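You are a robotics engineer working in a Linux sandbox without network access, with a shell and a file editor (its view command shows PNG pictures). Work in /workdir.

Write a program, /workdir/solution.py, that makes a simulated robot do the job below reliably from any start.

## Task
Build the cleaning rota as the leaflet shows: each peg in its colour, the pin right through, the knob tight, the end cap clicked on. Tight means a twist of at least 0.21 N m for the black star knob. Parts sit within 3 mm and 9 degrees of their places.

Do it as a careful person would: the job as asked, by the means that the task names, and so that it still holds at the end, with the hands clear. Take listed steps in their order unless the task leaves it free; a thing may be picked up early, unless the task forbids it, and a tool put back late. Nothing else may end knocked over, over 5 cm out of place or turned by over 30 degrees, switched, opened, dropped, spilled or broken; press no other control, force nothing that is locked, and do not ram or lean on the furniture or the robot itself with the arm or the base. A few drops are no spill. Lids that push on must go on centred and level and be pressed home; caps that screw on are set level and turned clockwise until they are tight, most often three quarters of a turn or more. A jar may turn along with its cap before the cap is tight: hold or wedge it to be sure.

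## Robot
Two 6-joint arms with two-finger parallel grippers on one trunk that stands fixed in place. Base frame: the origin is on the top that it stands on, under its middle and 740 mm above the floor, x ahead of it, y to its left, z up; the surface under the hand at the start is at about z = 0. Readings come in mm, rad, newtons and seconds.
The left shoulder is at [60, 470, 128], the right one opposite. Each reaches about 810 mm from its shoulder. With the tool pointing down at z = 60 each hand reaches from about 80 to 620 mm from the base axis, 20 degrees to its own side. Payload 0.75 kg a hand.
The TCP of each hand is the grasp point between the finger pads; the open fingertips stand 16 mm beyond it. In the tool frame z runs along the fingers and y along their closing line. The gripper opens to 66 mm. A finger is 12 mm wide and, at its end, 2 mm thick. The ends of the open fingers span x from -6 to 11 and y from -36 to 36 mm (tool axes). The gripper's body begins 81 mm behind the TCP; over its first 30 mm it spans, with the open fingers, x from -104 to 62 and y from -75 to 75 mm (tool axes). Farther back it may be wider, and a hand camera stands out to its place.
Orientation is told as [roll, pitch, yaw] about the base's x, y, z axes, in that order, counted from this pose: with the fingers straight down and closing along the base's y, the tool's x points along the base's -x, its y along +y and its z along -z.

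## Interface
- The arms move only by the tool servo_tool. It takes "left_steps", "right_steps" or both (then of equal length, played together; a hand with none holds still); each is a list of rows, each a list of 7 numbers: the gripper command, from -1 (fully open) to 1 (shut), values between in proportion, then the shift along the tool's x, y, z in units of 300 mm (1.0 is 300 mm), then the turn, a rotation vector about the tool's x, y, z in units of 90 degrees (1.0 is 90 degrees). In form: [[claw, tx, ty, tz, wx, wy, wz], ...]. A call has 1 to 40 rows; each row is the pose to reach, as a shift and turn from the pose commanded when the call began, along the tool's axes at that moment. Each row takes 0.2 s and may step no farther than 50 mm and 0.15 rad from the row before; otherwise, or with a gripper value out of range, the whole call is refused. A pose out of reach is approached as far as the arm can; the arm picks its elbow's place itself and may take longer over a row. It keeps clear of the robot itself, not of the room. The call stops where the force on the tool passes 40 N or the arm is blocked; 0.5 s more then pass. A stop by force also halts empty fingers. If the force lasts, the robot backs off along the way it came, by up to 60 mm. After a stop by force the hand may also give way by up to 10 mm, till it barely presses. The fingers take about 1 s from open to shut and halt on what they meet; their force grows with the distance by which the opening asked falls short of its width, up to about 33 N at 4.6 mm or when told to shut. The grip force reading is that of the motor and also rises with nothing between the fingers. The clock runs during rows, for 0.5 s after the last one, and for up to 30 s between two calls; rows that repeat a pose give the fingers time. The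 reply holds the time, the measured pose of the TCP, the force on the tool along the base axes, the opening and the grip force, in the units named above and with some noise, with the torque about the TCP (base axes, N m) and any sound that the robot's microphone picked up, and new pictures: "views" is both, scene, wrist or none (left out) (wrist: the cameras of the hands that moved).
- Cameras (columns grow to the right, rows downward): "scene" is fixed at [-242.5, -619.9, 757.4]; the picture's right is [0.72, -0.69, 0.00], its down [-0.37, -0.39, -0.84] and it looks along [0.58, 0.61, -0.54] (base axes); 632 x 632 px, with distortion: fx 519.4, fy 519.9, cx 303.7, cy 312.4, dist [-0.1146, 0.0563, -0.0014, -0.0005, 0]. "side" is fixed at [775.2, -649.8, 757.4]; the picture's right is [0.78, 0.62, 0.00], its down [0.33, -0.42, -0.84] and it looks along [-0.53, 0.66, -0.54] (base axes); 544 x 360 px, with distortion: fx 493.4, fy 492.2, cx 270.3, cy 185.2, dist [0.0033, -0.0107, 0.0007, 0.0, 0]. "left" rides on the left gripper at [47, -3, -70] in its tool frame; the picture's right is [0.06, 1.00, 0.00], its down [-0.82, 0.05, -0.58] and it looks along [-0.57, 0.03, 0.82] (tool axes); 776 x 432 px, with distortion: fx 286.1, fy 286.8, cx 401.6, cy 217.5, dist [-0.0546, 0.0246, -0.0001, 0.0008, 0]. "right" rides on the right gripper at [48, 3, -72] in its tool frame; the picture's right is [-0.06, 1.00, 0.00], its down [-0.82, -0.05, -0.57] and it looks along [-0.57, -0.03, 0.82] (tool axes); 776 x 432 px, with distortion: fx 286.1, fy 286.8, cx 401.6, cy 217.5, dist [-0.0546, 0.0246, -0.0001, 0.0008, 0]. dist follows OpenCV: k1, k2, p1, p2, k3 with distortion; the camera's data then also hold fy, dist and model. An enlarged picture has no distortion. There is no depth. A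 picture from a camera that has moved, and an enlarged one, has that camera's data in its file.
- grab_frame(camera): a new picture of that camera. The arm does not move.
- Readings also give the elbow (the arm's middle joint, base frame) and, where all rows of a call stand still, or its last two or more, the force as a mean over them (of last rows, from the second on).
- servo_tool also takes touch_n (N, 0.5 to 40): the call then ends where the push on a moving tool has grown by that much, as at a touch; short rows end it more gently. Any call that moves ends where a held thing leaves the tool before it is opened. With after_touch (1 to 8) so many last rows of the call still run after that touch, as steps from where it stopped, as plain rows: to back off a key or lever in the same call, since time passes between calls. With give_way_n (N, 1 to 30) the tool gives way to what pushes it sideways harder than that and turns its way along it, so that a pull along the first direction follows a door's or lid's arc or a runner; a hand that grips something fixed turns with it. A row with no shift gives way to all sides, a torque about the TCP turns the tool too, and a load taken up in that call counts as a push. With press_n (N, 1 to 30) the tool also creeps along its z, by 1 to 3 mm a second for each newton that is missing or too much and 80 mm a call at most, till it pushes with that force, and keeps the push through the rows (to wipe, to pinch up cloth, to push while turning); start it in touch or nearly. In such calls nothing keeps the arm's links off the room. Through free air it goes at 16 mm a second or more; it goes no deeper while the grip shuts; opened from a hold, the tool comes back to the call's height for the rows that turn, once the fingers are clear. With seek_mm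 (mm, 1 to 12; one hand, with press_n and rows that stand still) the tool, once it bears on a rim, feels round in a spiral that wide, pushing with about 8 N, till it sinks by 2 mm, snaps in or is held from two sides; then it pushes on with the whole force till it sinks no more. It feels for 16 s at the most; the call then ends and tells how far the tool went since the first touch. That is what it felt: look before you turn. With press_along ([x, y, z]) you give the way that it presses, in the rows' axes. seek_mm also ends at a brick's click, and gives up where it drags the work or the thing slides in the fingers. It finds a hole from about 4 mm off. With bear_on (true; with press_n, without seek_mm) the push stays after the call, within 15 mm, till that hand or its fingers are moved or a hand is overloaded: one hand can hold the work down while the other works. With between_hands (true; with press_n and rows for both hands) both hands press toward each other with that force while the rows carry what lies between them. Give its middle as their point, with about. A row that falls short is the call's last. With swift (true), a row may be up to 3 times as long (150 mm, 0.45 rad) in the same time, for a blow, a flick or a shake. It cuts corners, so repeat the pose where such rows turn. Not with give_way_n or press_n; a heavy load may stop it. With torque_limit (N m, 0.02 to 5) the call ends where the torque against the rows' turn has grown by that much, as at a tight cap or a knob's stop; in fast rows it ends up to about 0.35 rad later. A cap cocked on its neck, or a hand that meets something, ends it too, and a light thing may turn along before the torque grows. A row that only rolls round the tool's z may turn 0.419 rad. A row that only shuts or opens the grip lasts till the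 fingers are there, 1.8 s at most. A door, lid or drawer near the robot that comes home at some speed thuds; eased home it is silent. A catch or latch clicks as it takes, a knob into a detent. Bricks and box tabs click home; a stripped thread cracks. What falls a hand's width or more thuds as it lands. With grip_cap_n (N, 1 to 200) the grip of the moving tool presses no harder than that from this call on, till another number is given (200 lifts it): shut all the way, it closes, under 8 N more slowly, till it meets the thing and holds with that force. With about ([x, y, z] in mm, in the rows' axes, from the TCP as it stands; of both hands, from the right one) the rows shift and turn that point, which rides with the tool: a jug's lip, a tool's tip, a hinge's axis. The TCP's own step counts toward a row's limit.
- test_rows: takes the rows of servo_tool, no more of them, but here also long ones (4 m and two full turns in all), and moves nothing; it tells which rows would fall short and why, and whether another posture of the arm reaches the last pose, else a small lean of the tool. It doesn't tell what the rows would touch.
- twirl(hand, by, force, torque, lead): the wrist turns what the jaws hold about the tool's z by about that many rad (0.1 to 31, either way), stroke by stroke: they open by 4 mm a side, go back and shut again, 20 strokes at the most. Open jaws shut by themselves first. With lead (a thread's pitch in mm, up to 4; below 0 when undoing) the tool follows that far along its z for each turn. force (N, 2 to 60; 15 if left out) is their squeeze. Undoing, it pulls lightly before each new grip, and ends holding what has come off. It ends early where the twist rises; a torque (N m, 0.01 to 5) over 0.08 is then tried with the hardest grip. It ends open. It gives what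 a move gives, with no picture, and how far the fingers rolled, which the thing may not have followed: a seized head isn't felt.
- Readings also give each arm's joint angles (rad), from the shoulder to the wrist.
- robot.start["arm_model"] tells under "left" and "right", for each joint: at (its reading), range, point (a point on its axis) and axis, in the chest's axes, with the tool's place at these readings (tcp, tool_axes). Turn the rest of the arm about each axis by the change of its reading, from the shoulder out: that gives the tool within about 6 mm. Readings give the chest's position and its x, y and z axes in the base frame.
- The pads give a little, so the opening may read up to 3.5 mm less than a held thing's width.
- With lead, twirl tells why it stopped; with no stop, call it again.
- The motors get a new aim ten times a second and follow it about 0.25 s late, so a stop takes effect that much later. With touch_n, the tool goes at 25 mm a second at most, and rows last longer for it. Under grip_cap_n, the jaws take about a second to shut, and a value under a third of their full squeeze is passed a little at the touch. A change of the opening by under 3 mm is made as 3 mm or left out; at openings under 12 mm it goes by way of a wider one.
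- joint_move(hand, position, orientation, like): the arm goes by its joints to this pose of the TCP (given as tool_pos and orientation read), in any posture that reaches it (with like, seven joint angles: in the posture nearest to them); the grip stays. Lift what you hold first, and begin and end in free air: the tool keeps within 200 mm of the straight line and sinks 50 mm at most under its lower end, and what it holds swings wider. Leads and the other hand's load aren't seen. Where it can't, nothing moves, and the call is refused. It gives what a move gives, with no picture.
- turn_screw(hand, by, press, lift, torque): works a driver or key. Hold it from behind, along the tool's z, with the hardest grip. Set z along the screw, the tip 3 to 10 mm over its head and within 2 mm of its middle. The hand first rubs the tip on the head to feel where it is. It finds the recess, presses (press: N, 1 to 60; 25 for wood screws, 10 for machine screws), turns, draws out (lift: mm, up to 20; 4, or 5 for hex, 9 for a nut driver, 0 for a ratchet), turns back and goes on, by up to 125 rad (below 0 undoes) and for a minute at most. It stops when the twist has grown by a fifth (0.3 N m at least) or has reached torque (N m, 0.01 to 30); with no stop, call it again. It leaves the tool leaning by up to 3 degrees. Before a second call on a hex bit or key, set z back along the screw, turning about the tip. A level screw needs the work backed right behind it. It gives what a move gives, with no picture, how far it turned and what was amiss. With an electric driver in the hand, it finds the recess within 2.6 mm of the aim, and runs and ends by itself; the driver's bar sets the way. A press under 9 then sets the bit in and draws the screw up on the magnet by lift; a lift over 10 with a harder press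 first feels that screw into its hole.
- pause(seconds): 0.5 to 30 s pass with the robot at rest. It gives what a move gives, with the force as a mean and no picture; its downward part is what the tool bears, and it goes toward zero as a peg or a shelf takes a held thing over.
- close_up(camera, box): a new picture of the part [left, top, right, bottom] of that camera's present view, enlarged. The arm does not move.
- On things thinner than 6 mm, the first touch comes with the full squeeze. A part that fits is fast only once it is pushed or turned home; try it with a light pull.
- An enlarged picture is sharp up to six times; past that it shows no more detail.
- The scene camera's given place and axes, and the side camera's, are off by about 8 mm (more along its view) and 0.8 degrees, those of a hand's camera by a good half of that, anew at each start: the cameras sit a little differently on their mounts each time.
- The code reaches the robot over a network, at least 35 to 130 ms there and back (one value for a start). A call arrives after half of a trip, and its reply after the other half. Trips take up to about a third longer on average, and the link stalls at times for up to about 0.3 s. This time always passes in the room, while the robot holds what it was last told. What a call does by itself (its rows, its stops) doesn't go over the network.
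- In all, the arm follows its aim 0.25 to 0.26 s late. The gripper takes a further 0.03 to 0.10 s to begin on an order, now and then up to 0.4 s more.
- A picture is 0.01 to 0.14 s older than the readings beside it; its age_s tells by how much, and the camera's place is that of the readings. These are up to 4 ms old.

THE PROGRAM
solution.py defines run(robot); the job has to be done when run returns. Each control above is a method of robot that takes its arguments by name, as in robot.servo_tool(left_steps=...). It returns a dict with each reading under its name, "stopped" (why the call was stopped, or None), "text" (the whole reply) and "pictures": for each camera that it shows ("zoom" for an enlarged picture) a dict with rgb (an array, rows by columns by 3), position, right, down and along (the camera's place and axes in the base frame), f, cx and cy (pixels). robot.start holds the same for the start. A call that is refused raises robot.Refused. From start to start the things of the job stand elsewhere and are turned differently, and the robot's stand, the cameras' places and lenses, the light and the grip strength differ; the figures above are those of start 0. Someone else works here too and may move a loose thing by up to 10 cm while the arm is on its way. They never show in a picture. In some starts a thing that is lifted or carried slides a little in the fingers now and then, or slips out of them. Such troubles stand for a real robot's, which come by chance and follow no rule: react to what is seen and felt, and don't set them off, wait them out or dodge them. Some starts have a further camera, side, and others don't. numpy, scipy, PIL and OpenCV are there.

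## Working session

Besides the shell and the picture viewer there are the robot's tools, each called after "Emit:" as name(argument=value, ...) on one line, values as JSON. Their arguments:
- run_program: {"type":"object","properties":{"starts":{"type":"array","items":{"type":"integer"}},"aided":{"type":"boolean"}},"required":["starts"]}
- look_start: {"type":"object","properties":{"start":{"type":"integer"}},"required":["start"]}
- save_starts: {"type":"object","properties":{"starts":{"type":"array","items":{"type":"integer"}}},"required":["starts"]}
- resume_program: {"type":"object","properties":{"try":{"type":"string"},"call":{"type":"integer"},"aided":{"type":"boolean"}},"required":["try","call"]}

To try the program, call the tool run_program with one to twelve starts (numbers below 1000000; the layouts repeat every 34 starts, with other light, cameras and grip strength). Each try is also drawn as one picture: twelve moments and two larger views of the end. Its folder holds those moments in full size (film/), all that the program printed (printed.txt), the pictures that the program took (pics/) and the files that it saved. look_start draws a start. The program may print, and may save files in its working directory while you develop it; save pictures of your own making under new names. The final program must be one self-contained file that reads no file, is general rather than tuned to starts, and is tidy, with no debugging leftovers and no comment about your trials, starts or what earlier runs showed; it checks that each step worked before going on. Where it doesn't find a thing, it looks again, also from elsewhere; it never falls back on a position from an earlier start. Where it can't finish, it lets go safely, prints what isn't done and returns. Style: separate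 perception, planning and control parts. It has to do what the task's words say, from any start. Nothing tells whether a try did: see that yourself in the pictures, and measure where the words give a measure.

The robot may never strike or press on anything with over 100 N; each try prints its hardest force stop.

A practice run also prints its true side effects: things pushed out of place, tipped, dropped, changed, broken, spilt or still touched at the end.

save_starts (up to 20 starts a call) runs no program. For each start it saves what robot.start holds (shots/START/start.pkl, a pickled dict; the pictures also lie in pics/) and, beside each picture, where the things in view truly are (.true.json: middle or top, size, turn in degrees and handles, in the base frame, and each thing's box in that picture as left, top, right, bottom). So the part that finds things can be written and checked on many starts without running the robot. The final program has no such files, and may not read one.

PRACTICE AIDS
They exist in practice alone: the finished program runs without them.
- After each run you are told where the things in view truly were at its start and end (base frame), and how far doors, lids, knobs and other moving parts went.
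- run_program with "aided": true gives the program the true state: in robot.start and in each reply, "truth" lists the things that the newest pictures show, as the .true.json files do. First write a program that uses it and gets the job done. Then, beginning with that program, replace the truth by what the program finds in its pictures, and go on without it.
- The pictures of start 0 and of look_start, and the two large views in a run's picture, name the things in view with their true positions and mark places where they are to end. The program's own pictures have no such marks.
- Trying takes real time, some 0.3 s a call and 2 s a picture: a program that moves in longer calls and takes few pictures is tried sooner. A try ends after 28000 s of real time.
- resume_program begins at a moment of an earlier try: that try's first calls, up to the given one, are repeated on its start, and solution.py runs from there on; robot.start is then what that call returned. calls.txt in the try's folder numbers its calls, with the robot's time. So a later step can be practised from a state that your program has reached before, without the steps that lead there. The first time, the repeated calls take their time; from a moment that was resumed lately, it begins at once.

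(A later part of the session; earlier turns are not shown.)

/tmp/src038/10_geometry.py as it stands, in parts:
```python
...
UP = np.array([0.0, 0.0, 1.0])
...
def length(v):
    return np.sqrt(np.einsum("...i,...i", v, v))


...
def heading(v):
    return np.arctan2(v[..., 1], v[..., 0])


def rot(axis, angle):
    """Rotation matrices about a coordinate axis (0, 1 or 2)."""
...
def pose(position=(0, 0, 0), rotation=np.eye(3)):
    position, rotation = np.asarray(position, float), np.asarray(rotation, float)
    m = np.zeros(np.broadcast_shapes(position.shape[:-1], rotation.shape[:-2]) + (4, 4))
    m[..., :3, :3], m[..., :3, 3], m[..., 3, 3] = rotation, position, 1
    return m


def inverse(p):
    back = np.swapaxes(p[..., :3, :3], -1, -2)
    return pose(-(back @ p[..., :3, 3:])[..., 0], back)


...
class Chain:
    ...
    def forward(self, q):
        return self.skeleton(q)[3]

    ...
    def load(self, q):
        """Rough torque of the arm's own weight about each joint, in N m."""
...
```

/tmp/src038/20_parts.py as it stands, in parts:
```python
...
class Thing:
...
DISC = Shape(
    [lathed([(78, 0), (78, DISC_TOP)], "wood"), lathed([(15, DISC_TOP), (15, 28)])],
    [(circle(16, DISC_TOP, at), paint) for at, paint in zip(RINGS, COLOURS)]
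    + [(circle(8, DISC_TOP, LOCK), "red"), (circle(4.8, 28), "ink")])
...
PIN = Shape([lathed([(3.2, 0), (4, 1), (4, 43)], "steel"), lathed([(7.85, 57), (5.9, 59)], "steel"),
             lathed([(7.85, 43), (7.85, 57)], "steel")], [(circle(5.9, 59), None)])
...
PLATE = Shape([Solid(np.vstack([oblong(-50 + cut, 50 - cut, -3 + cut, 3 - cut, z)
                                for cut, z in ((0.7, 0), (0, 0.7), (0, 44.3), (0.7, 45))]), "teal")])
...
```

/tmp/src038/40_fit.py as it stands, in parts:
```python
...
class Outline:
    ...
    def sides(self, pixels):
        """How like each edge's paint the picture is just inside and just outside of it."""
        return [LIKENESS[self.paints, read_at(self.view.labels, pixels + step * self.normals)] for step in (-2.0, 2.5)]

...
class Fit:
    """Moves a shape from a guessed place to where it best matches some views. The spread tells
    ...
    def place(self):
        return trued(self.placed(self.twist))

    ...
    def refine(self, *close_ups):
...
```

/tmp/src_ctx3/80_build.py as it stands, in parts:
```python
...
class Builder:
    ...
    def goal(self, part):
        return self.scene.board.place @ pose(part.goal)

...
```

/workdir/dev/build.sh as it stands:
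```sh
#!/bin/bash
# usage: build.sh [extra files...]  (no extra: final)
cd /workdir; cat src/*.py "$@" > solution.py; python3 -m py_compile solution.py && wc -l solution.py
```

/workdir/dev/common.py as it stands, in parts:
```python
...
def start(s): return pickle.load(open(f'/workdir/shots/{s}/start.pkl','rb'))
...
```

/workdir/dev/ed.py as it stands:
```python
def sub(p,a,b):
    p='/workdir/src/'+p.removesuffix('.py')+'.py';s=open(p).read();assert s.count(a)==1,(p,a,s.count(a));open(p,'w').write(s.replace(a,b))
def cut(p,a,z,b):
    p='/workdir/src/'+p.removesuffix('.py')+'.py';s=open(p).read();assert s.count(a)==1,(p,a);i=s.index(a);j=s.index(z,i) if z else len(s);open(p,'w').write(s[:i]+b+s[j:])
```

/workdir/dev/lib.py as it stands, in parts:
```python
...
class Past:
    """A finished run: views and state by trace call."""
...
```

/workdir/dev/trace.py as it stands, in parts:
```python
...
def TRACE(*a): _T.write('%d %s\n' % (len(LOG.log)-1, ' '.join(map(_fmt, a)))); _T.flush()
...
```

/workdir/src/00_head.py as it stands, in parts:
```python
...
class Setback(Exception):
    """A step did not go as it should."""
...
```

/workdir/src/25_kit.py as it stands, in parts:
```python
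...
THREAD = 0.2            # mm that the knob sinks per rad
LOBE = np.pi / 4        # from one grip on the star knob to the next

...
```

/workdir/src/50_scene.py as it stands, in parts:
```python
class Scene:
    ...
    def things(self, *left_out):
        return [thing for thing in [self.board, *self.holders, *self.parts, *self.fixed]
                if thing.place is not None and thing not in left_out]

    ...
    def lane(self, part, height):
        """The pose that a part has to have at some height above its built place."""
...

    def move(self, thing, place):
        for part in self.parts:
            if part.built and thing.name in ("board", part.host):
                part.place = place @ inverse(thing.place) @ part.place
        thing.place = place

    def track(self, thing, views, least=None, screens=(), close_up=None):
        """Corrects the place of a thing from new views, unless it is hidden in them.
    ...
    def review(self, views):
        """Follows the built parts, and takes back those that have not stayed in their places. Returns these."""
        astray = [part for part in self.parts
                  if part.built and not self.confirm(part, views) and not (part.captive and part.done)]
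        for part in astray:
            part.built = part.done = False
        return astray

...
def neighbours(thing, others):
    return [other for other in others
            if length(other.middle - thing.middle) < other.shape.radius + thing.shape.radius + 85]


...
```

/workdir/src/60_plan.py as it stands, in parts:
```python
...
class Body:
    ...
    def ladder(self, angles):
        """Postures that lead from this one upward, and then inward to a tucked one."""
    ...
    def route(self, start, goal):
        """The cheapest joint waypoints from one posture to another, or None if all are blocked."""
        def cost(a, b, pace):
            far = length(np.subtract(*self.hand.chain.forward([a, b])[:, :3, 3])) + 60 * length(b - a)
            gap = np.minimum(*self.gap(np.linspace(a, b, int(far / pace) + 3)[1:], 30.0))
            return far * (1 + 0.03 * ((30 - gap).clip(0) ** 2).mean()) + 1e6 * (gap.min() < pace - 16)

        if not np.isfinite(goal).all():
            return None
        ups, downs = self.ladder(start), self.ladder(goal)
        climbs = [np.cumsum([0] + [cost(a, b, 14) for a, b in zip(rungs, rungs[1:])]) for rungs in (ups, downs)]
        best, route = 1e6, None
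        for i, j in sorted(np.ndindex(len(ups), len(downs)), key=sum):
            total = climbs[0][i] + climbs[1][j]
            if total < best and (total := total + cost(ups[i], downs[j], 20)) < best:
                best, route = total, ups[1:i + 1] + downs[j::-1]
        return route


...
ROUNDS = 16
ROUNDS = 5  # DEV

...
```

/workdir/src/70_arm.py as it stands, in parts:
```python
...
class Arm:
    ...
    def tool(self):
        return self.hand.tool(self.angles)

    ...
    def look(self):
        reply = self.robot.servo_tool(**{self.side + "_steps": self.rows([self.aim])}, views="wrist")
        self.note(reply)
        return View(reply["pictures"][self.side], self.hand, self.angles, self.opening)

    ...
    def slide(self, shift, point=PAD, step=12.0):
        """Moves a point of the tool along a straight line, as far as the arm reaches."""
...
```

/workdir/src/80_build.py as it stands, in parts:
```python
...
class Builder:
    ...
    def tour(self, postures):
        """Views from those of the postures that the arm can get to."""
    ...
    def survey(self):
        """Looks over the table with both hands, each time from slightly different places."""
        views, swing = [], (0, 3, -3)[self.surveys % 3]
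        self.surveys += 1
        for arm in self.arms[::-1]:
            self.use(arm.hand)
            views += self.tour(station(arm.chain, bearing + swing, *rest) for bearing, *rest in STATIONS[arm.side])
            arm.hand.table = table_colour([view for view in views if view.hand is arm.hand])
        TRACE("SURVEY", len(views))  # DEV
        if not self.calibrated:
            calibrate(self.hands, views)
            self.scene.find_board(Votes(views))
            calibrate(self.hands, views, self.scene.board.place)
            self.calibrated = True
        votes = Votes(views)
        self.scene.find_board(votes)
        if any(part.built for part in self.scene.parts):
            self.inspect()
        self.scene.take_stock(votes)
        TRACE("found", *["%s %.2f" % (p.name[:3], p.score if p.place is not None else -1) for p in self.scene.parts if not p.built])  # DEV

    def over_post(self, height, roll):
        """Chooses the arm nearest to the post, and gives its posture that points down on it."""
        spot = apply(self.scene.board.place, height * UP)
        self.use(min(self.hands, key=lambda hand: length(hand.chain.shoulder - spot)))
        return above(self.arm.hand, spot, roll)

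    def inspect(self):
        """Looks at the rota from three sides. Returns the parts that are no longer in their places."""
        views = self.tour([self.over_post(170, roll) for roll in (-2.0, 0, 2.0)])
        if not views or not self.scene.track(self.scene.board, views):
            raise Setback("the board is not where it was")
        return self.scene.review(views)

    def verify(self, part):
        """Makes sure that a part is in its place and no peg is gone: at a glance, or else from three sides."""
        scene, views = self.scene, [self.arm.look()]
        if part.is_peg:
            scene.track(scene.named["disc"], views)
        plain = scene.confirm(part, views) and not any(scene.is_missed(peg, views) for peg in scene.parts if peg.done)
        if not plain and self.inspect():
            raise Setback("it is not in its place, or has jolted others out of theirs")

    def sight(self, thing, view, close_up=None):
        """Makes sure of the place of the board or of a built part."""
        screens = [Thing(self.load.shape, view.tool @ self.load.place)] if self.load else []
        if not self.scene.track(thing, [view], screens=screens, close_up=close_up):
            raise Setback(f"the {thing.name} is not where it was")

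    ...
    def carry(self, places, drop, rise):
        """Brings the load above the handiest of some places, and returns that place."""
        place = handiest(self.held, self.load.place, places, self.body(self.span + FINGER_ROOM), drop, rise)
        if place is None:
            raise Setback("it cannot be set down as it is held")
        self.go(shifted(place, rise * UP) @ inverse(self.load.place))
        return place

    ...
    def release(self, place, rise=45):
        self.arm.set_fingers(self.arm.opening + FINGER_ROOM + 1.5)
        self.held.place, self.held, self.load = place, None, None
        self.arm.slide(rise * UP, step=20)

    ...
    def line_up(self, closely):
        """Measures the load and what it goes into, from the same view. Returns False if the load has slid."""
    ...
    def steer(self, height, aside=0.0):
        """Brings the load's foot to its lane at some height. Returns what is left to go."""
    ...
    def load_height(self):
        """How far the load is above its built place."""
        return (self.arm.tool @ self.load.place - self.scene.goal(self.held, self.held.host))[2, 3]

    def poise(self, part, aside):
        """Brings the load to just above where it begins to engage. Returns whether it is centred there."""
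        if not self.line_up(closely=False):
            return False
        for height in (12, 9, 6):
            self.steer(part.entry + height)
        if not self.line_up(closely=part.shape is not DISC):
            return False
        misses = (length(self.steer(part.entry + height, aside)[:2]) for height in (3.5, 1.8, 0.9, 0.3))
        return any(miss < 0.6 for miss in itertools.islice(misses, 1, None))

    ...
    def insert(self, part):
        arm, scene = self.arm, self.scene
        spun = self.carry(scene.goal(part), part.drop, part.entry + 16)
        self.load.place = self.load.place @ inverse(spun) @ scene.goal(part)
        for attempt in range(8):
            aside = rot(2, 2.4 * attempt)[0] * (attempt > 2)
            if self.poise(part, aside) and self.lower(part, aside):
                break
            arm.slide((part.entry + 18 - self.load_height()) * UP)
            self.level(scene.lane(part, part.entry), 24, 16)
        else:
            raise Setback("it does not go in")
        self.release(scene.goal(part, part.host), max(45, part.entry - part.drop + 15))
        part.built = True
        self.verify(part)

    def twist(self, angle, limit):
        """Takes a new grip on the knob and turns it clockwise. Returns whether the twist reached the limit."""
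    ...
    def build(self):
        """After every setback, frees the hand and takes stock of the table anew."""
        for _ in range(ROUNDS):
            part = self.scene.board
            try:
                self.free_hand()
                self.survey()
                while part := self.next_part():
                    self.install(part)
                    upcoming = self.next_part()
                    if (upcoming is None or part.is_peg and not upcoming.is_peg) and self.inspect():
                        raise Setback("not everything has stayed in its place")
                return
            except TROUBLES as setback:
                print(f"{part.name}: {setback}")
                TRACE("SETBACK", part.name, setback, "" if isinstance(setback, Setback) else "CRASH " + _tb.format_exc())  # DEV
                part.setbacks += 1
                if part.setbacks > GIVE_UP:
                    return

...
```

```bash
cd /workdir/dev && cat ed.py && cat > e_.py <<'EOF'
from ed import *
cut('80_build','    def poise(self, part, aside):','        self.release(scene.goal(part, part.host), max(45','''    def poise(self, part, aside, tolerance):
        """Brings the load to just above where it begins to engage. Returns whether it is centred there."""
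        if not self.line_up(closely=False):
            return False
        for height in (12, 9, 6):
            self.steer(part.entry + height)
        if not self.line_up(closely=part.shape is not DISC):
            return False
        early, late = ((3.7, 1.6), (-0.5, -1)) if part.is_peg else ((3.5,), (1.8, 0.9, 0.3))
        for height in early:
            self.steer(part.entry + height, aside)
        return any(length(self.steer(part.entry + height, aside)[:2]) < tolerance for height in late)

    def lower(self, part, aside):
        """Lowers the load along its lane. Returns False if it is held up."""
        def held_up():
            return self.load_height() > height + 2 or self.arm.push > free + 14

        free = self.arm.push
        heights = np.linspace(part.entry - 5.5, part.drop, int((part.entry - 5.5 - part.drop) / 7) + 2)
        for height in (part.entry - 1, part.entry - 3, *heights):
            self.steer(height, aside)
            if held_up():
                self.arm.slide(-3 * UP)
                TRACE("  more", self.load_height(), self.arm.push)  # DEV
            if held_up():
                return self.load_height() < part.drop + (9 if part.shape is PIN else 1.5 if part.shape is PLATE else 3)
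        return True

    def lower_peg(self, peg, aside):
        """Lowers a peg in small steps, with an eye on the loose disc, since a jolt
        would throw the other pegs out. Returns False as soon as the peg bears on it."""
        def dip():
            view = self.arm.look()
            return self.scene.dip(peg, view, self.screens(view))

        level = dip()
        for height in np.linspace(peg.entry - 2.3, peg.drop, 8):
            self.steer(height, aside)
            if self.load_height() > height + 2 or height > peg.drop and dip() > level + 0.01:
                return self.load_height() < peg.drop + 3
        return True

    def insert(self, part):
        arm, scene, balks = self.arm, self.scene, 0
        lower, tolerance, search = (self.lower_peg, 0.5, 0.4) if part.is_peg else (self.lower, 0.6, 1.0)
        spun = self.carry(scene.goal(part), part.drop, part.entry + 16)
        self.load.place = self.load.place @ inverse(spun) @ scene.goal(part)
        for attempt in range(10):
            aside = search * rot(2, 2.4 * balks)[0] * (balks > 1) + PEG_BIAS * part.is_peg * arm.tool[:3, 0]
            if self.poise(part, aside, tolerance + 0.03 * attempt):
                if lower(part, aside):
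                    break
                balks += 1
                TRACE("BALK")  # DEV
            arm.slide((part.entry + 18 - self.load_height()) * UP, self.load.place[:3, 3], 2)
            self.level(scene.lane(part, part.entry), 24, 16)
        else:
            raise Setback("it does not go in")
''')
sub('80_build','''    def sight(self, thing, view, close_up=None):
        """Makes sure of the place of the board or of a built part."""
        screens = [Thing(self.load.shape, view.tool @ self.load.place)] if self.load else []
        if not self.scene.track(thing, [view], screens=screens, close_up=close_up):
''','''    def screens(self, view):
        return [Thing(self.load.shape, view.tool @ self.load.place)] if self.load else []

    def sight(self, thing, view, close_up=None):
        """Makes sure of the place of the board or of a built part."""
        if not self.scene.track(thing, [view], screens=self.screens(view), close_up=close_up):
''')
sub('50_scene','''    def move(self, thing, place):''','''    def dip(self, peg, view, screens):
        """The angle by which a view shows the disc rocked over the spacer's rim toward a peg's hole."""
        disc = self.named["disc"]
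        hinge = disc.place @ pose(rotation=rot(2, heading(peg.goal))) @ pose([16, 0, 0])
        fit = Fit(DISC, disc.place, [view], [0.6, 0.6, 0.15, 0.5, 1.5, 1], hinge,
                  [*screens, *neighbours(disc, self.things(disc))]).refine()
        TRACE("  dip", fit, "%.2f" % np.degrees(fit.twist[4] * fit.spread[4]), fit.twist * fit.spread * [1, 1, 1, 57, 57, 57])  # DEV
        return fit.twist[4] * fit.spread[4]

    def move(self, thing, place):''')
sub('25_kit','''LOBE = np.pi / 4 ''','''PEG_BIAS = 0.2          # mm by which the tip of a held peg looks nearer to the hand's camera than it is
LOBE = np.pi / 4 ''')
EOF
python3 e_.py; sed -n '/def insert/,/def twist/p' ../src/80_build.py; cat t82.py; cat ../src/45_votes.py
```

```text
def sub(p,a,b):
    p='/workdir/src/'+p.removesuffix('.py')+'.py';s=open(p).read();assert s.count(a)==1,(p,a,s.count(a));open(p,'w').write(s.replace(a,b))
def cut(p,a,z,b):
    p='/workdir/src/'+p.removesuffix('.py')+'.py';s=open(p).read();assert s.count(a)==1,(p,a);i=s.index(a);j=s.index(z,i) if z else len(s);open(p,'w').write(s[:i]+b+s[j:])
    def insert(self, part):
        arm, scene, balks = self.arm, self.scene, 0
        lower, tolerance, search = (self.lower_peg, 0.5, 0.4) if part.is_peg else (self.lower, 0.6, 1.0)
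        spun = self.carry(scene.goal(part), part.drop, part.entry + 16)
        self.load.place = self.load.place @ inverse(spun) @ scene.goal(part)
        for attempt in range(10):
            aside = search * rot(2, 2.4 * balks)[0] * (balks > 1) + PEG_BIAS * part.is_peg * arm.tool[:3, 0]
            if self.poise(part, aside, tolerance + 0.03 * attempt):
                if lower(part, aside):
                    break
                balks += 1
                TRACE("BALK")  # DEV
            arm.slide((part.entry + 18 - self.load_height()) * UP, self.load.place[:3, 3], 2)
            self.level(scene.lane(part, part.entry), 24, 16)
        else:
            raise Setback("it does not go in")
        self.release(scene.goal(part, part.host), max(45, part.entry - part.drop + 15))
        part.built = True
        self.verify(part)

    def twist(self, angle, limit):
from lib import *
# replays the survey that ends at a trace call; compares with the truth
for a in sys.argv[1:]:
    run,n=a.split(':');P=Past(run);n=int(n)
    sv=[(int(t[0]),int(t[2])) for t in P.T if t[1]=='SURVEY' and int(t[0])<=n][-1]
    V=[P.view(k) for k in [k for k in P.pics if k<=sv[0]][-sv[1]:]];I=[P.view(k) for k in P.pics if sv[0]<k<=n]
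    sc=P.scene(sv[0]);t0=time.time();s0=P.scene([int(t[0]) for t in P.T if t[1]=='SPACER'][0]);sc.foreign=ndimage.binary_dilation(Votes.footprint([t.shape.corners for t in s0.clutter]),iterations=2)
    if I: sc.track(sc.board,I);print('astray',[p.name for p in sc.review(I)])
    votes=Votes(V);votes.views=V+I;sc.take_stock(votes);T={}
    for k in range(n+1):
        for t in P.L[k][2].get('truth',[]): T[t['name']]=t
    for p in sc.parts:
        if p.done or not p.handled: continue
        t=[t for k,t in T.items() if all(w in k for w in p.name.split())]
        print(' ',p.name,'built'*bool(p.built),None if p.place is None else '%.2f %s t%d'%(p.score,p.middle.round(),np.degrees(angle_of(p.place[2,2]))),'| true',t and (t[0]['centre'],t[0]['tilt']))
        if p.name[:2]=='bl': print('      ',' '.join('%.2f(%d,%d,%d t%d<%d)'%(f.score,*apply(f.place,p.shape.middle),np.degrees(angle_of(f.place[2,2])),np.degrees(angle_of(f.guess[2,2]))) for q,f in sc.fits if q is p))
    print('%.0f s'%(time.time()-t0))

# ======================================================================================
# Perception: searching the table
# ======================================================================================

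def from_above(points):
    """How points lie in the picture of a camera high above the origin."""
    return points[:, :2] * [1, -1] / (1 - points[:, 2:] / 5000)


class Votes:
    """For each cell of the space just above the table, how many views see each paint there."""

    CORNER, CELL, SIZE = np.array([-120.0, -510.0, 0.0]), np.array([3.0, 3.0, 4.0]), (290, 470, 16)

    def __init__(self, views):
        self.views, self.counts = views, np.zeros((PAINTS.index("cream"), *self.SIZE), np.uint8)
        for view in views:
            labels = np.where(view.free, view.labels + 1, 0).astype(np.uint8)
            lens = np.vstack([np.c_[np.diag(view.focal), view.centre], UP]) @ view.camera[:3, :3].T
            near = length(self.spots(0) - view.eye) < 1.9 * view.eye[2]
            for level in range(self.SIZE[2]):
                corner = self.CORNER + level * self.CELL * UP - view.eye
                mapping = lens @ np.c_[np.diag(self.CELL)[:, [1, 0]], corner]
                seen = near * cv2.warpPerspective(labels, mapping, self.SIZE[1::-1],
                                                  flags=cv2.INTER_NEAREST | cv2.WARP_INVERSE_MAP)
                cells = np.nonzero(seen)
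                self.counts[(seen[cells] - 1, *cells, level)] += 1
        self.total, self.shares = self.counts.sum(0, np.uint8), {}

    def spots(self, z):
        return np.dstack([*np.indices(self.SIZE[:2]), np.zeros(self.SIZE[:2])]) * self.CELL + self.CORNER + z * UP

    def share(self, paint):
        if paint not in self.shares:
            votes = sum(weight * count for weight, count in zip(LIKENESS[PAINTS.index(paint)], self.counts) if weight)
            self.shares[paint] = (votes / (self.total + np.float32(0.7))).astype(np.float16)
        return self.shares[paint]

    def heights(self):
        """How high things may stand, given that no view sees the table through them."""
        return self.CELL[2] * np.cumprod((self.share("table") < 0.15) & (self.total > 0), 2, np.uint8).sum(2)

    @classmethod
    def cells(cls, points):
        return np.rint((points - cls.CORNER) / cls.CELL).astype(int)

    @classmethod
    def read(cls, field, point):
        """The value that a map of the table, or of the space above it, has nearest to a point."""
        return field[tuple(cls.cells(point).clip(0, np.subtract(cls.SIZE, 1))[:field.ndim])]

    @classmethod
    def footprint(cls, pieces):
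        mask = np.zeros(cls.SIZE[:2], np.uint8)
        for corners in pieces:
            cv2.fillConvexPoly(mask, cv2.convexHull(cls.cells(corners)[:, 1::-1].astype(np.int32)), 1)
        return mask > 0

    def guesses(self, shape, posture, ground, odds):
        """The likeliest places of a shape in a posture, best first, as (merit, place). The ground gives
        the height of what it may rest on, and is NaN where it cannot be; the odds weigh each spot."""
        inset = max(2.5, shape.radius / 20)
        points, tangents, paints = shape.rims(posture, from_above, 2.5 * inset)
        points, inward, paints = (a[~PLAIN[paints]] for a in (points, unit(np.cross(UP, tangents)), paints))
        main = np.bincount(paints).argmax()
        spots = self.blots(PAINTS[main], points[paints == main], ground)
        even = np.ptp(length(points[paints == main, :2])) < 1 and shape.radius < 50
        yaws = np.linspace(0, 2 * np.pi, 1 if even else int(3 * shape.radius / inset), endpoint=False)
        merits, strides = np.zeros((len(spots), len(yaws)), np.float32), np.array(self.total.strides)
        starts = (self.cells(spots) @ strides)[:, None]
        for sign, step in ((1, inset), (-1, -1.6 * inset)):
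            for probe, paint in zip(points + step * inward - 0.5 * UP, paints):
                reach = self.cells(rot(2, yaws) @ probe + self.CORNER) @ strides
                merits += sign / len(points) * self.share(PAINTS[paint]).take(starts + reach, mode="clip")
        merits *= odds[tuple(self.cells(spots).T[:2])][:, None]
        found = []
        while len(found) < 6 and merits.max(initial=0) > 0.05:
            spot, turn = np.unravel_index(merits.argmax(), merits.shape)
            found.append((merits[spot, turn], pose(spots[spot], rot(2, yaws[turn])) @ posture))
            merits[np.outer(length(spots - spots[spot]) < shape.radius, np.cos(yaws - yaws[turn]) > -0.5)] = 0
        return found

    def blots(self, paint, rim, ground):
        """The spots on the ground over which the paint gathers in about the size of a rim."""
        spots, size = self.spots(np.nan_to_num(ground)[..., None]), length(rim[:, :2]).mean()
        level = self.cells(spots + rim[:, 2].mean() * UP)[..., 2:].clip(0, self.SIZE[2] - 1)
        blot = np.take_along_axis(self.share(paint), level, 2)[..., 0].astype(np.float32) * (ground >= 0)
        blot = ndimage.uniform_filter(ndimage.maximum_filter(blot, 3), int(size / 2)) * (ground >= 0)
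        hopeful = (blot > 0.2) & (blot > 0.8 * ndimage.maximum_filter(blot, int(size / 2)))
        inside = ndimage.minimum_filter(np.ones_like(hopeful), int(size), mode="constant")
        return spots[ndimage.binary_dilation(hopeful, iterations=2) & inside & (ground >= 0)]
```

```bash
cd /workdir/dev && cat > e_.py <<'EOF'
from ed import *
sub('80_build','''        if any(part.built for part in self.scene.parts):
            self.inspect()
''','''        if any(part.built for part in self.scene.parts):
            self.scene.review(near := self.look_round())
            votes.views = views + near
''')
cut('80_build','    def inspect(self):','    def verify(self','''    def look_round(self):
        """Views of the rota from three sides."""
        views = self.tour([self.over_post(170, roll) for roll in (-2.0, 0, 2.0)])
        if not views or not self.scene.track(self.scene.board, views):
            raise Setback("the board is not where it was")
        return views

''')
sub('80_build','if not plain and self.inspect():','if not plain and scene.review(self.look_round()):')
sub('80_build','''                    if (upcoming is None or part.is_peg and not upcoming.is_peg) and self.inspect():
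''','''                    stage_ends = upcoming is None or part.is_peg and not upcoming.is_peg
                    if stage_ends and self.scene.review(self.look_round()):
''')
cut('60_plan','        def cost(a, b, pace):','        best, route = 1e6, None','''        def cost(a, b, pace, least):
            far = length(np.subtract(*self.hand.chain.forward([a, b])[:, :3, 3])) + 60 * length(b - a)
            gap = np.minimum(*self.gap(np.linspace(a, b, int(far / pace) + 3)[1:], 30.0))
            return far * (1 + 0.03 * ((30 - gap).clip(0) ** 2).mean()) + 1e6 * (gap.min() < least)

        if not np.isfinite(goal).all():
            return None
        ups, downs = self.ladder(start), self.ladder(goal)
        climbs = [np.cumsum([0] + [cost(a, b, 14, least - 2) for a, b in zip(rungs, rungs[1:])])
                  for rungs, least in ((ups, min(np.min(self.gap(start[None])), 0)), (downs, 0))]
''')
sub('60_plan','cost(ups[i], downs[j], 20))','cost(ups[i], downs[j], 20, 4))')
sub('60_plan','ROUNDS = 5  # DEV','ROUNDS = 7  # DEV')
EOF
python3 e_.py; cd ..; bash dev/build.sh dev/trace.py dev/xlib.py; rm -rf /tmp/src039; cp -r src /tmp/src039; df -h /workdir | tail -1; du -sh runs; free -m
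```

```text
2163 solution.py
/dev/vda        252G  8.6G   73G  11% /
7.0G	runs
               total        used        free      shared  buff/cache   available
Mem:            3984         362        3516          13         359        3622
Swap:              0           0           0
```

```bash
cd /workdir/dev && cat > t110.py <<'EOF'
from lib import *
# dip measure on existing views (heights 31, 22) to see its noise
D=[]
for run in sys.argv[1:]:
    P=Past(run)
    for n in sorted(P.pics):
        S=P.S.get(n)
        if not S or not S['load'] or 'peg' not in S['load'][0] or P.pics[n][4]: continue
        if not any(int(t[0]) in (n,n+1) and t[1:3]==['track','disc'] for t in P.T): continue
        sc=P.scene(n+1);v=P.view(n);peg=sc.named[S['load'][0]];t0=time.time()
        d=sc.dip(peg,v,[Thing(peg.shape,v.tool@S['load'][1])]);D.append((peg.name[:3],np.degrees(d)))
    print(run,' '.join('%s%.2f'%(a+' ' if k==0 or a!=D[k-1][0] else '',b) for k,(a,b) in enumerate(D)),'%.2fs'%(time.time()-t0));D=[]
EOF
python3 t110.py 038_start20 038_start22 037_start9
```

```text
038_start20 whi -0.02 0.03 gre -0.03 -0.01 red -0.04 0.08 blu 0.01 0.01 bla -0.01 0.01 yel -0.08 -0.09 ora 0.04 0.03 pur 0.00 -0.03 0.07s
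038_start22 whi -0.00 0.03 gre 0.02 0.07 red 0.01 0.02 blu -0.02 -0.06 bla -0.01 -0.01 yel -0.10 -0.08 ora -0.00 0.08 pur -0.00 -0.00 0.08s
037_start9 whi -0.06 0.11 gre 0.00 0.03 red -0.01 0.02 blu -0.04 -0.04 bla -0.14 -0.13 yel 0.01 -0.20 ora -0.02 0.00 -0.00 0.02 pur -0.15 -0.08 0.07s
```

```bash
cd /workdir/dev && cat > e_.py <<'EOF'
from ed import *
sub('80_build','dip() > level + 0.01:','dip() > level + 0.007:')
EOF
python3 e_.py; cd ..; bash dev/build.sh dev/trace.py dev/xlib.py; rm -rf /tmp/src039; cp -r src /tmp/src039; grep -n "truth" src/*.py | cut -c1-120; cat dev/xlib.py | head -12 | cut -c1-200
```

```text
2163 solution.py
src/80_build.py:304:        TRACE("  twist", angle, stopped, arm.angles[5] + ROLL_REACH, "%.2f" % arm.reply[arm.side + "

def truth(name):
    for t in LOG.log[-1][2].get('truth', []):
        if name in t['name']: return '%s %d %d %d y%d t%d' % (name, *t['centre'], t['yaw'], t['tilt'])
    return name + ' -'
def extra(r): return ' / '.join(l for l in r['text'].split('\n') if not l.startswith(('left_', 'right_', 'chest', 't:', 'left joints')))[:400]
def force(arm): return np.array(arm.reply[arm.side + '_ft_force'])
def begin(robot):
    b = Builder(robot); RESUME(b); return b, b.arm
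_PREV = {}
def kicked(but='purple'):
    o = []
```

Emit:
run_program(starts=[21,23,24,25,26,28,30], aided=true)

```text
start 21: the program ran to its end; ended at 1132 s after 762 calls; force stops 0; side effects: none; picture: runs/039_start21/film.png
truly, at the start (base frame, mm): rota board middle [299.0, 366.0, 55.0], turned -91.0 degrees; flat spacer middle [186.0, 115.0, 4.0], turned 128.0 degrees; rota disc middle [217.0, 667.0, 14.0], turned 44.0 degrees; red room peg middle [321.0, 72.0, 26.0], turned -90.0 degrees; orange room peg middle [369.0, 118.0, 26.0], turned -90.0 degrees; yellow room peg middle [321.0, 164.0, 26.0], turned -90.0 degrees; green room peg middle [251.0, -26.0, 20.0], turned 177.0 degrees; blue room peg middle [369.0, 72.0, 26.0], turned -90.0 degrees; purple room peg middle [321.0, 118.0, 26.0], turned -90.0 degrees; black room peg middle [382.0, 220.0, 20.0], turned 171.0 degrees; white room peg middle [351.0, -68.0, 20.0], turned 82.0 degrees; red pointer middle [570.0, 682.0, 4.0], turned 0.0 degrees; lock pin middle [494.0, -70.0, 7.0], turned 33.0 degrees; tall collar middle [254.0, 39.0, 10.0], turned -30.0 degrees; title plate middle [492.0, 129.0, 31.0], turned -81.0 degrees; black star knob middle [249.0, 155.0, 8.0], turned -129.0 degrees
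truly, at the end (base frame, mm): rota board middle [299.0, 367.0, 55.0], turned -91.0 degrees; flat spacer middle [289.0, 367.0, 22.0], turned -172.0 degrees; rota disc middle [289.0, 367.0, 40.0], turned -91.0 degrees; red room peg middle [342.0, 344.0, 41.0], turned -77.0 degrees; orange room peg middle [311.0, 314.0, 41.0], turned -90.0 degrees; yellow room peg middle [267.0, 314.0, 41.0], turned -114.0 degrees; green room peg middle [236.0, 346.0, 41.0], turned -56.0 degrees; blue room peg middle [236.0, 390.0, 41.0], turned -99.0 degrees; purple room peg middle [268.0, 421.0, 41.0], turned -70.0 degrees; black room peg middle [312.0, 420.0, 41.0], turned -178.0 degrees; white room peg middle [343.0, 388.0, 41.0], turned 82.0 degrees; red pointer middle [264.0, 367.0, 58.0], turned -92.0 degrees; lock pin middle [256.0, 368.0, 48.0], turned -80.0 degrees; tall collar middle [289.0, 366.0, 72.0], turned 44.0 degrees; title plate middle [411.0, 364.0, 41.0], turned -91.0 degrees; black star knob middle [289.0, 367.0, 89.0], turned -118.0 degrees
The rota is built.

start 23: the program ran to its end; ended at 1254 s after 821 calls; force stops 0; side effects: none; picture: runs/039_start23/film.png
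truly, at the start (base frame, mm): rota board middle [301.0, 359.0, 55.0], turned -90.0 degrees; flat spacer middle [144.0, -15.0, 4.0], turned -21.0 degrees; rota disc middle [223.0, 643.0, 14.0], turned 110.0 degrees; red room peg middle [220.0, 172.0, 20.0], turned -53.0 degrees; orange room peg middle [377.0, 128.0, 26.0], turned -93.0 degrees; yellow room peg middle [271.0, 107.0, 20.0], turned 63.0 degrees; green room peg middle [227.0, 50.0, 20.0], turned 17.0 degrees; blue room peg middle [374.0, 82.0, 26.0], turned -93.0 degrees; purple room peg middle [329.0, 131.0, 26.0], turned -93.0 degrees; black room peg middle [379.0, 174.0, 26.0], turned -93.0 degrees; white room peg middle [371.0, 36.0, 26.0], turned -93.0 degrees; red pointer middle [401.0, 605.0, 4.0], turned 50.0 degrees; lock pin middle [545.0, -33.0, 7.0], turned -23.0 degrees; tall collar middle [576.0, 193.0, 10.0], turned 108.0 degrees; title plate middle [440.0, 120.0, 31.0], turned -89.0 degrees; black star knob middle [130.0, 185.0, 8.0], turned 99.0 degrees
truly, at the end (base frame, mm): rota board middle [299.0, 361.0, 55.0], turned -90.0 degrees; flat spacer middle [288.0, 360.0, 22.0], turned 34.0 degrees; rota disc middle [288.0, 361.0, 40.0], turned -90.0 degrees; red room peg middle [342.0, 340.0, 41.0], turned 1.0 degrees; orange room peg middle [311.0, 307.0, 41.0], turned -101.0 degrees; yellow room peg middle [266.0, 307.0, 41.0], turned 58.0 degrees; green room peg middle [235.0, 338.0, 41.0], turned 145.0 degrees; blue room peg middle [235.0, 383.0, 41.0], turned -93.0 degrees; purple room peg middle [266.0, 414.0, 41.0], turned -91.0 degrees; black room peg middle [310.0, 414.0, 41.0], turned -15.0 degrees; white room peg middle [342.0, 383.0, 41.0], turned -54.0 degrees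; red pointer middle [264.0, 360.0, 58.0], turned -90.0 degrees; lock pin middle [255.0, 361.0, 48.0], turned -100.0 degrees; tall collar middle [289.0, 360.0, 72.0], turned -97.0 degrees; title plate middle [411.0, 362.0, 41.0], turned -89.0 degrees; black star knob middle [289.0, 361.0, 89.0], turned 144.0 degrees
The rota is built.

start 24: the program ran to its end; ended at 1375 s after 851 calls; force stops 0; side effects: none; picture: runs/039_start24/film.png
truly, at the start (base frame, mm): rota board middle [328.0, 356.0, 55.0], turned -93.0 degrees; flat spacer middle [162.0, 164.0, 4.0], turned -154.0 degrees; rota disc middle [193.0, 648.0, 14.0], turned -72.0 degrees; red room peg middle [224.0, 147.0, 20.0], turned 9.0 degrees; orange room peg middle [369.0, 118.0, 26.0], turned -90.0 degrees; yellow room peg middle [317.0, 205.0, 20.0], turned 104.0 degrees; green room peg middle [347.0, -25.0, 20.0], turned -65.0 degrees; blue room peg middle [369.0, 72.0, 26.0], turned -90.0 degrees; purple room peg middle [321.0, 118.0, 26.0], turned -90.0 degrees; black room peg middle [369.0, 164.0, 26.0], turned -90.0 degrees; white room peg middle [369.0, 26.0, 26.0], turned -90.0 degrees; red pointer middle [369.0, 606.0, 4.0], turned -155.0 degrees; lock pin middle [551.0, 131.0, 7.0], turned 72.0 degrees; tall collar middle [172.0, 105.0, 10.0], turned 123.0 degrees; title plate middle [437.0, 149.0, 31.0], turned -99.0 degrees; black star knob middle [204.0, -33.0, 8.0], turned -97.0 degrees
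truly, at the end (base frame, mm): rota board middle [325.0, 357.0, 55.0], turned -94.0 degrees; flat spacer middle [315.0, 357.0, 22.0], turned -101.0 degrees; rota disc middle [316.0, 358.0, 40.0], turned -94.0 degrees; red room peg middle [367.0, 332.0, 41.0], turned 29.0 degrees; orange room peg middle [334.0, 304.0, 41.0], turned -84.0 degrees; yellow room peg middle [290.0, 306.0, 41.0], turned 109.0 degrees; green room peg middle [261.0, 340.0, 41.0], turned -62.0 degrees; blue room peg middle [264.0, 384.0, 41.0], turned -89.0 degrees; purple room peg middle [298.0, 413.0, 41.0], turned -68.0 degrees; black room peg middle [341.0, 410.0, 41.0], turned -60.0 degrees; white room peg middle [370.0, 376.0, 41.0], turned 1.0 degrees; red pointer middle [291.0, 359.0, 58.0], turned -94.0 degrees; lock pin middle [282.0, 360.0, 48.0], turned -104.0 degrees; tall collar middle [316.0, 358.0, 72.0], turned -150.0 degrees; title plate middle [438.0, 351.0, 41.0], turned -93.0 degrees; black star knob middle [315.0, 358.0, 89.0], turned -75.0 degrees
yellow peg: it is not where it was
The rota is built.

start 25: the program ran to its end; ended at 1167 s after 797 calls; force stops 0; side effects: none; picture: runs/039_start25/film.png
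truly, at the start (base frame, mm): rota board middle [346.0, 383.0, 55.0], turned -84.0 degrees; flat spacer middle [133.0, 41.0, 4.0], turned 136.0 degrees; rota disc middle [148.0, 661.0, 14.0], turned 28.0 degrees; red room peg middle [321.0, 72.0, 26.0], turned -90.0 degrees; orange room peg middle [369.0, 118.0, 26.0], turned -90.0 degrees; yellow room peg middle [269.0, 181.0, 11.0], turned 89.0 degrees; green room peg middle [321.0, -72.0, 20.0], turned -30.0 degrees; blue room peg middle [369.0, 72.0, 26.0], turned -90.0 degrees; purple room peg middle [321.0, 118.0, 26.0], turned -90.0 degrees; black room peg middle [398.0, 226.0, 20.0], turned 54.0 degrees; white room peg middle [369.0, 26.0, 26.0], turned -90.0 degrees; red pointer middle [422.0, 583.0, 4.0], turned -161.0 degrees; lock pin middle [547.0, 79.0, 7.0], turned 118.0 degrees; tall collar middle [506.0, 133.0, 10.0], turned -100.0 degrees; title plate middle [457.0, 156.0, 31.0], turned -86.0 degrees; black star knob middle [232.0, 38.0, 8.0], turned -116.0 degrees
truly, at the end (base frame, mm): rota board middle [344.0, 384.0, 55.0], turned -84.0 degrees; flat spacer middle [333.0, 383.0, 22.0], turned 176.0 degrees; rota disc middle [334.0, 383.0, 40.0], turned -84.0 degrees; red room peg middle [389.0, 366.0, 41.0], turned -71.0 degrees; orange room peg middle [361.0, 332.0, 41.0], turned -95.0 degrees; yellow room peg middle [317.0, 328.0, 41.0], turned 58.0 degrees; green room peg middle [283.0, 355.0, 41.0], turned 90.0 degrees; blue room peg middle [278.0, 399.0, 41.0], turned -88.0 degrees; purple room peg middle [307.0, 434.0, 41.0], turned -63.0 degrees; black room peg middle [350.0, 438.0, 41.0], turned 129.0 degrees; white room peg middle [385.0, 410.0, 41.0], turned -80.0 degrees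; red pointer middle [309.0, 380.0, 58.0], turned -85.0 degrees; lock pin middle [301.0, 379.0, 48.0], turned -72.0 degrees; tall collar middle [335.0, 382.0, 72.0], turned 86.0 degrees; title plate middle [456.0, 396.0, 41.0], turned -84.0 degrees; black star knob middle [334.0, 383.0, 89.0], turned -61.0 degrees
The rota is built.

start 26: the program ran to its end; ended at 1581 s after 996 calls; force stops 0; side effects: none; picture: runs/039_start26/film.png
truly, at the start (base frame, mm): rota board middle [280.0, 195.0, 55.0], turned 59.0 degrees; flat spacer middle [70.0, -140.0, 4.0], turned 5.0 degrees; rota disc middle [305.0, 489.0, 14.0], turned 35.0 degrees; red room peg middle [162.0, -89.0, 20.0], turned -164.0 degrees; orange room peg middle [375.0, -72.0, 26.0], turned -92.0 degrees; yellow room peg middle [329.0, -25.0, 26.0], turned -92.0 degrees; green room peg middle [244.0, -163.0, 20.0], turned -105.0 degrees; blue room peg middle [373.0, -118.0, 26.0], turned -92.0 degrees; purple room peg middle [249.0, -20.0, 20.0], turned 132.0 degrees; black room peg middle [377.0, -26.0, 26.0], turned -92.0 degrees; white room peg middle [371.0, -164.0, 26.0], turned -92.0 degrees; red pointer middle [454.0, 489.0, 4.0], turned -169.0 degrees; lock pin middle [402.0, -253.0, 7.0], turned -138.0 degrees; tall collar middle [598.0, -75.0, 10.0], turned -84.0 degrees; title plate middle [443.0, -73.0, 31.0], turned -87.0 degrees; black star knob middle [229.0, -105.0, 8.0], turned -28.0 degrees
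truly, at the end (base frame, mm): rota board middle [279.0, 196.0, 55.0], turned 59.0 degrees; rota disc middle [287.0, 191.0, 40.0], turned 59.0 degrees; red room peg middle [253.0, 237.0, 41.0], turned -69.0 degrees; orange room peg middle [295.0, 248.0, 41.0], turned -129.0 degrees; yellow room peg middle [334.0, 225.0, 41.0], turned -30.0 degrees; green room peg middle [344.0, 182.0, 41.0], turned 16.0 degrees; blue room peg middle [322.0, 144.0, 41.0], turned -95.0 degrees; purple room peg middle [279.0, 134.0, 41.0], turned 128.0 degrees; black room peg middle [241.0, 157.0, 41.0], turned -75.0 degrees; white room peg middle [230.0, 200.0, 41.0], turned -61.0 degrees; red pointer middle [309.0, 178.0, 58.0], turned 59.0 degrees; lock pin middle [316.0, 174.0, 48.0], turned -90.0 degrees; tall collar middle [288.0, 191.0, 72.0], turned 100.0 degrees; title plate middle [183.0, 254.0, 41.0], turned -121.0 degrees; black star knob middle [288.0, 190.0, 89.0], turned 12.0 degrees; end cap middle [288.0, 190.0, 109.0], turned -74.0 degrees
plate: not everything has stayed in its place
The rota is built.

start 28: the program ran to its end; ended at 1581 s after 1103 calls; force stops 0; side effects: none; picture: runs/039_start28/film.png
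truly, at the start (base frame, mm): rota board middle [311.0, 152.0, 55.0], turned -89.0 degrees; flat spacer middle [492.0, 215.0, 4.0], turned -74.0 degrees; rota disc middle [318.0, 396.0, 14.0], turned 120.0 degrees; red room peg middle [222.0, -157.0, 11.0], turned -99.0 degrees; orange room peg middle [383.0, -91.0, 26.0], turned -90.0 degrees; yellow room peg middle [303.0, 5.0, 20.0], turned -4.0 degrees; green room peg middle [216.0, -123.0, 20.0], turned 68.0 degrees; blue room peg middle [382.0, -137.0, 26.0], turned -90.0 degrees; purple room peg middle [335.0, -91.0, 26.0], turned -90.0 degrees; black room peg middle [383.0, -45.0, 26.0], turned -90.0 degrees; white room peg middle [433.0, -267.0, 20.0], turned 72.0 degrees; red pointer middle [486.0, 516.0, 4.0], turned 22.0 degrees; lock pin middle [582.0, -205.0, 7.0], turned -74.0 degrees; tall collar middle [233.0, -5.0, 10.0], turned 24.0 degrees; title plate middle [497.0, -68.0, 31.0], turned -90.0 degrees; black star knob middle [150.0, -122.0, 8.0], turned -145.0 degrees
truly, at the end (base frame, mm): rota board middle [307.0, 155.0, 55.0], turned -91.0 degrees; flat spacer middle [297.0, 155.0, 22.0], turned -71.0 degrees; rota disc middle [297.0, 155.0, 40.0], turned -90.0 degrees; red room peg middle [351.0, 132.0, 41.0], turned 44.0 degrees; orange room peg middle [319.0, 101.0, 41.0], turned -58.0 degrees; yellow room peg middle [275.0, 101.0, 41.0], turned -15.0 degrees; green room peg middle [244.0, 133.0, 41.0], turned -157.0 degrees; blue room peg middle [244.0, 177.0, 41.0], turned -30.0 degrees; purple room peg middle [275.0, 209.0, 41.0], turned -135.0 degrees; black room peg middle [320.0, 208.0, 41.0], turned -117.0 degrees; white room peg middle [350.0, 177.0, 41.0], turned 150.0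 degrees; red pointer middle [272.0, 155.0, 58.0], turned -91.0 degrees; lock pin middle [264.0, 155.0, 48.0], turned 127.0 degrees; tall collar middle [297.0, 154.0, 72.0], turned 102.0 degrees; title plate middle [420.0, 154.0, 41.0], turned -91.0 degrees; black star knob middle [297.0, 155.0, 89.0], turned -169.0 degrees
The rota is built.

start 30: the program ran to its end; ended at 1528 s after 994 calls; force stops 0; side effects: none; picture: runs/039_start30/film.png
truly, at the start (base frame, mm): rota board middle [297.0, 175.0, 55.0], turned 168.0 degrees; flat spacer middle [161.0, -224.0, 4.0], turned -11.0 degrees; rota disc middle [287.0, 448.0, 14.0], turned -99.0 degrees; red room peg middle [332.0, -143.0, 26.0], turned -90.0 degrees; orange room peg middle [380.0, -96.0, 26.0], turned -90.0 degrees; yellow room peg middle [331.0, -51.0, 26.0], turned -90.0 degrees; green room peg middle [364.0, -256.0, 20.0], turned 151.0 degrees; blue room peg middle [380.0, -142.0, 26.0], turned -90.0 degrees; purple room peg middle [332.0, -97.0, 26.0], turned -90.0 degrees; black room peg middle [379.0, -50.0, 26.0], turned -90.0 degrees; white room peg middle [497.0, -276.0, 20.0], turned 155.0 degrees; red pointer middle [434.0, 528.0, 4.0], turned -122.0 degrees; lock pin middle [538.0, -197.0, 7.0], turned 149.0 degrees; tall collar middle [261.0, -113.0, 10.0], turned -169.0 degrees; title plate middle [481.0, -52.0, 31.0], turned -71.0 degrees; black star knob middle [167.0, -11.0, 8.0], turned -20.0 degrees
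truly, at the end (base frame, mm): rota board middle [296.0, 177.0, 55.0], turned 168.0 degrees; flat spacer middle [298.0, 187.0, 22.0], turned -4.0 degrees; rota disc middle [297.0, 186.0, 40.0], turned 168.0 degrees; red room peg middle [265.0, 138.0, 41.0], turned -95.0 degrees; orange room peg middle [241.0, 175.0, 41.0], turned -3.0 degrees; yellow room peg middle [250.0, 218.0, 41.0], turned -29.0 degrees; green room peg middle [287.0, 243.0, 41.0], turned -153.0 degrees; blue room peg middle [330.0, 234.0, 41.0], turned 16.0 degrees; purple room peg middle [354.0, 197.0, 41.0], turned -124.0 degrees; black room peg middle [345.0, 153.0, 41.0], turned -150.0 degrees; white room peg middle [308.0, 130.0, 41.0], turned -164.0 degrees; red pointer middle [303.0, 211.0, 58.0], turned 168.0 degrees; lock pin middle [304.0, 219.0, 48.0], turned -91.0 degrees; tall collar middle [298.0, 186.0, 72.0], turned 147.0 degrees; title plate middle [273.0, 66.0, 41.0], turned 169.0 degrees; black star knob middle [298.0, 187.0, 89.0], turned -10.0 degrees
The rota is built.
```

```bash
cd /workdir/dev; python3 ev.py 039_start{21,23,24,25,26,28,30} | cut -c1-420; for s in 21 23 24 25 26 28 30; do echo $s $(grep -c BALK ../runs/039_start$s/trace.txt) $(grep -c "down 28 " ../runs/039_start$s/trace.txt); done
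```

```text
== 039_start21
50 spacer L0 | 85 disc L0 | 121 pointer L0 | 158 pin R-70> | 180 pin L53 | 211 white L-15 | 252 green L0 | 291 red L0 | 331 blue L0 | 370 black L0 | 408 yellow L0 | 446 orange L0 | 484 purple L0 | 533 collar L0 | 563 knob L0
660 STOP stopped in row 18 (left hand): the torque grew by the amount asked; th
670 STOP stopped in row 7 (left hand): the torque grew by the amount asked; the
679 STOP stopped in row 3 (left hand): the torque grew by the amount asked; the
685 cap L0
722 SOUND snap
726 plate L0
762 END cpu 91 mem 371
== 039_start23
50 spacer L0 | 86 disc L0 | 123 pointer L0 | 160 pin R-70> | 182 pin L53 | 213 white L0 | 263 green L0 | 302 red L0 | 353 blue L0 | 392 black L0
   421 [l z65 w20] disc(1) 0 0 0 2 0
430 yellow L0 | 481 orange L0 | 519 purple L0 | 566 collar L15 | 606 knob L0
   681 [l z102 w27] disc(1) -3 1 0 -1 0
701 STOP stopped in row 19 (left hand): the torque grew by the amount asked; th
711 STOP stopped in row 4 (left hand): the torque grew by the amount asked; the
720 STOP stopped in row 4 (left hand): the torque grew by the amount asked; the
734 cap L0
772 SOUND snap
785 plate L0
821 END cpu 100 mem 377
== 039_start24
50 spacer L0 | 85 disc L0 | 120 pointer L0 | 152 pin L-105> | 170 pin L53 | 201 white L0 | 241 green L0 | 280 red L0 | 319 blue L0 | 359 black L0 | 397 yellow L-87>
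400 SETBACK yellow peg it is not where it was 
460 yellow L0 | 498 orange L0 | 548 purple L0 | 595 collar L0 | 625 knob L0
722 STOP stopped in row 18 (left hand): the torque grew by the amount asked; th
   731 [l z102 w27] board(1) -3 1 0 -1 0; disc(1) -3 1 0 -1 0
732 STOP stopped in row 11 (left hand): the torque grew by the amount asked; th
742 STOP stopped in row 4 (left hand): the torque grew by the amount asked; the
756 cap L0
802 SOUND snap
815 plate L0
851 END cpu 133 mem 547
== 039_start25
50 spacer L0 | 86 disc L0 | 123 pointer L0 | 156 pin L-120> | 176 pin L53 | 208 white L0 | 246 green L-15 | 286 red L0 | 326 blue L0 | 364 black L0 | 402 yellow L53> | 422 yellow L0 | 461 orange L0 | 499 purple L0 | 548 collar L0 | 579 knob L0
674 STOP stopped in row 18 (left hand): the torque grew by the amount asked; th
684 STOP stopped in row 4 (left hand): the torque grew by the amount asked; the
693 STOP stopped in row 4 (left hand): the torque grew by the amount asked; the
707 cap L0
744 SOUND snap
748 plate L0
797 END cpu 97 mem 374
== 039_start26
50 spacer L-15 | 88 disc L0 | 123 pointer L0 | 158 pin R-87> | 180 pin L53
21 0 8
23 0 11
24 0 9
25 0 8
26 1 10
28 9 14
30 0 15Traceback (most recent call last):
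  File "/workdir/dev/ev.py", line 28, in <module>
    cur=w[0].lower();w=[x for x in w if x!='PEG'];print(('\n' if prev!='p' else ' | ')+'%d %s %s%.0f%s'%(n,cur,w[1][0].upper(),float(w[2]),'>'*('relay' in s)),end='');prev='p'
                                                                                                               ~^^^
IndexError: list index out of range
```

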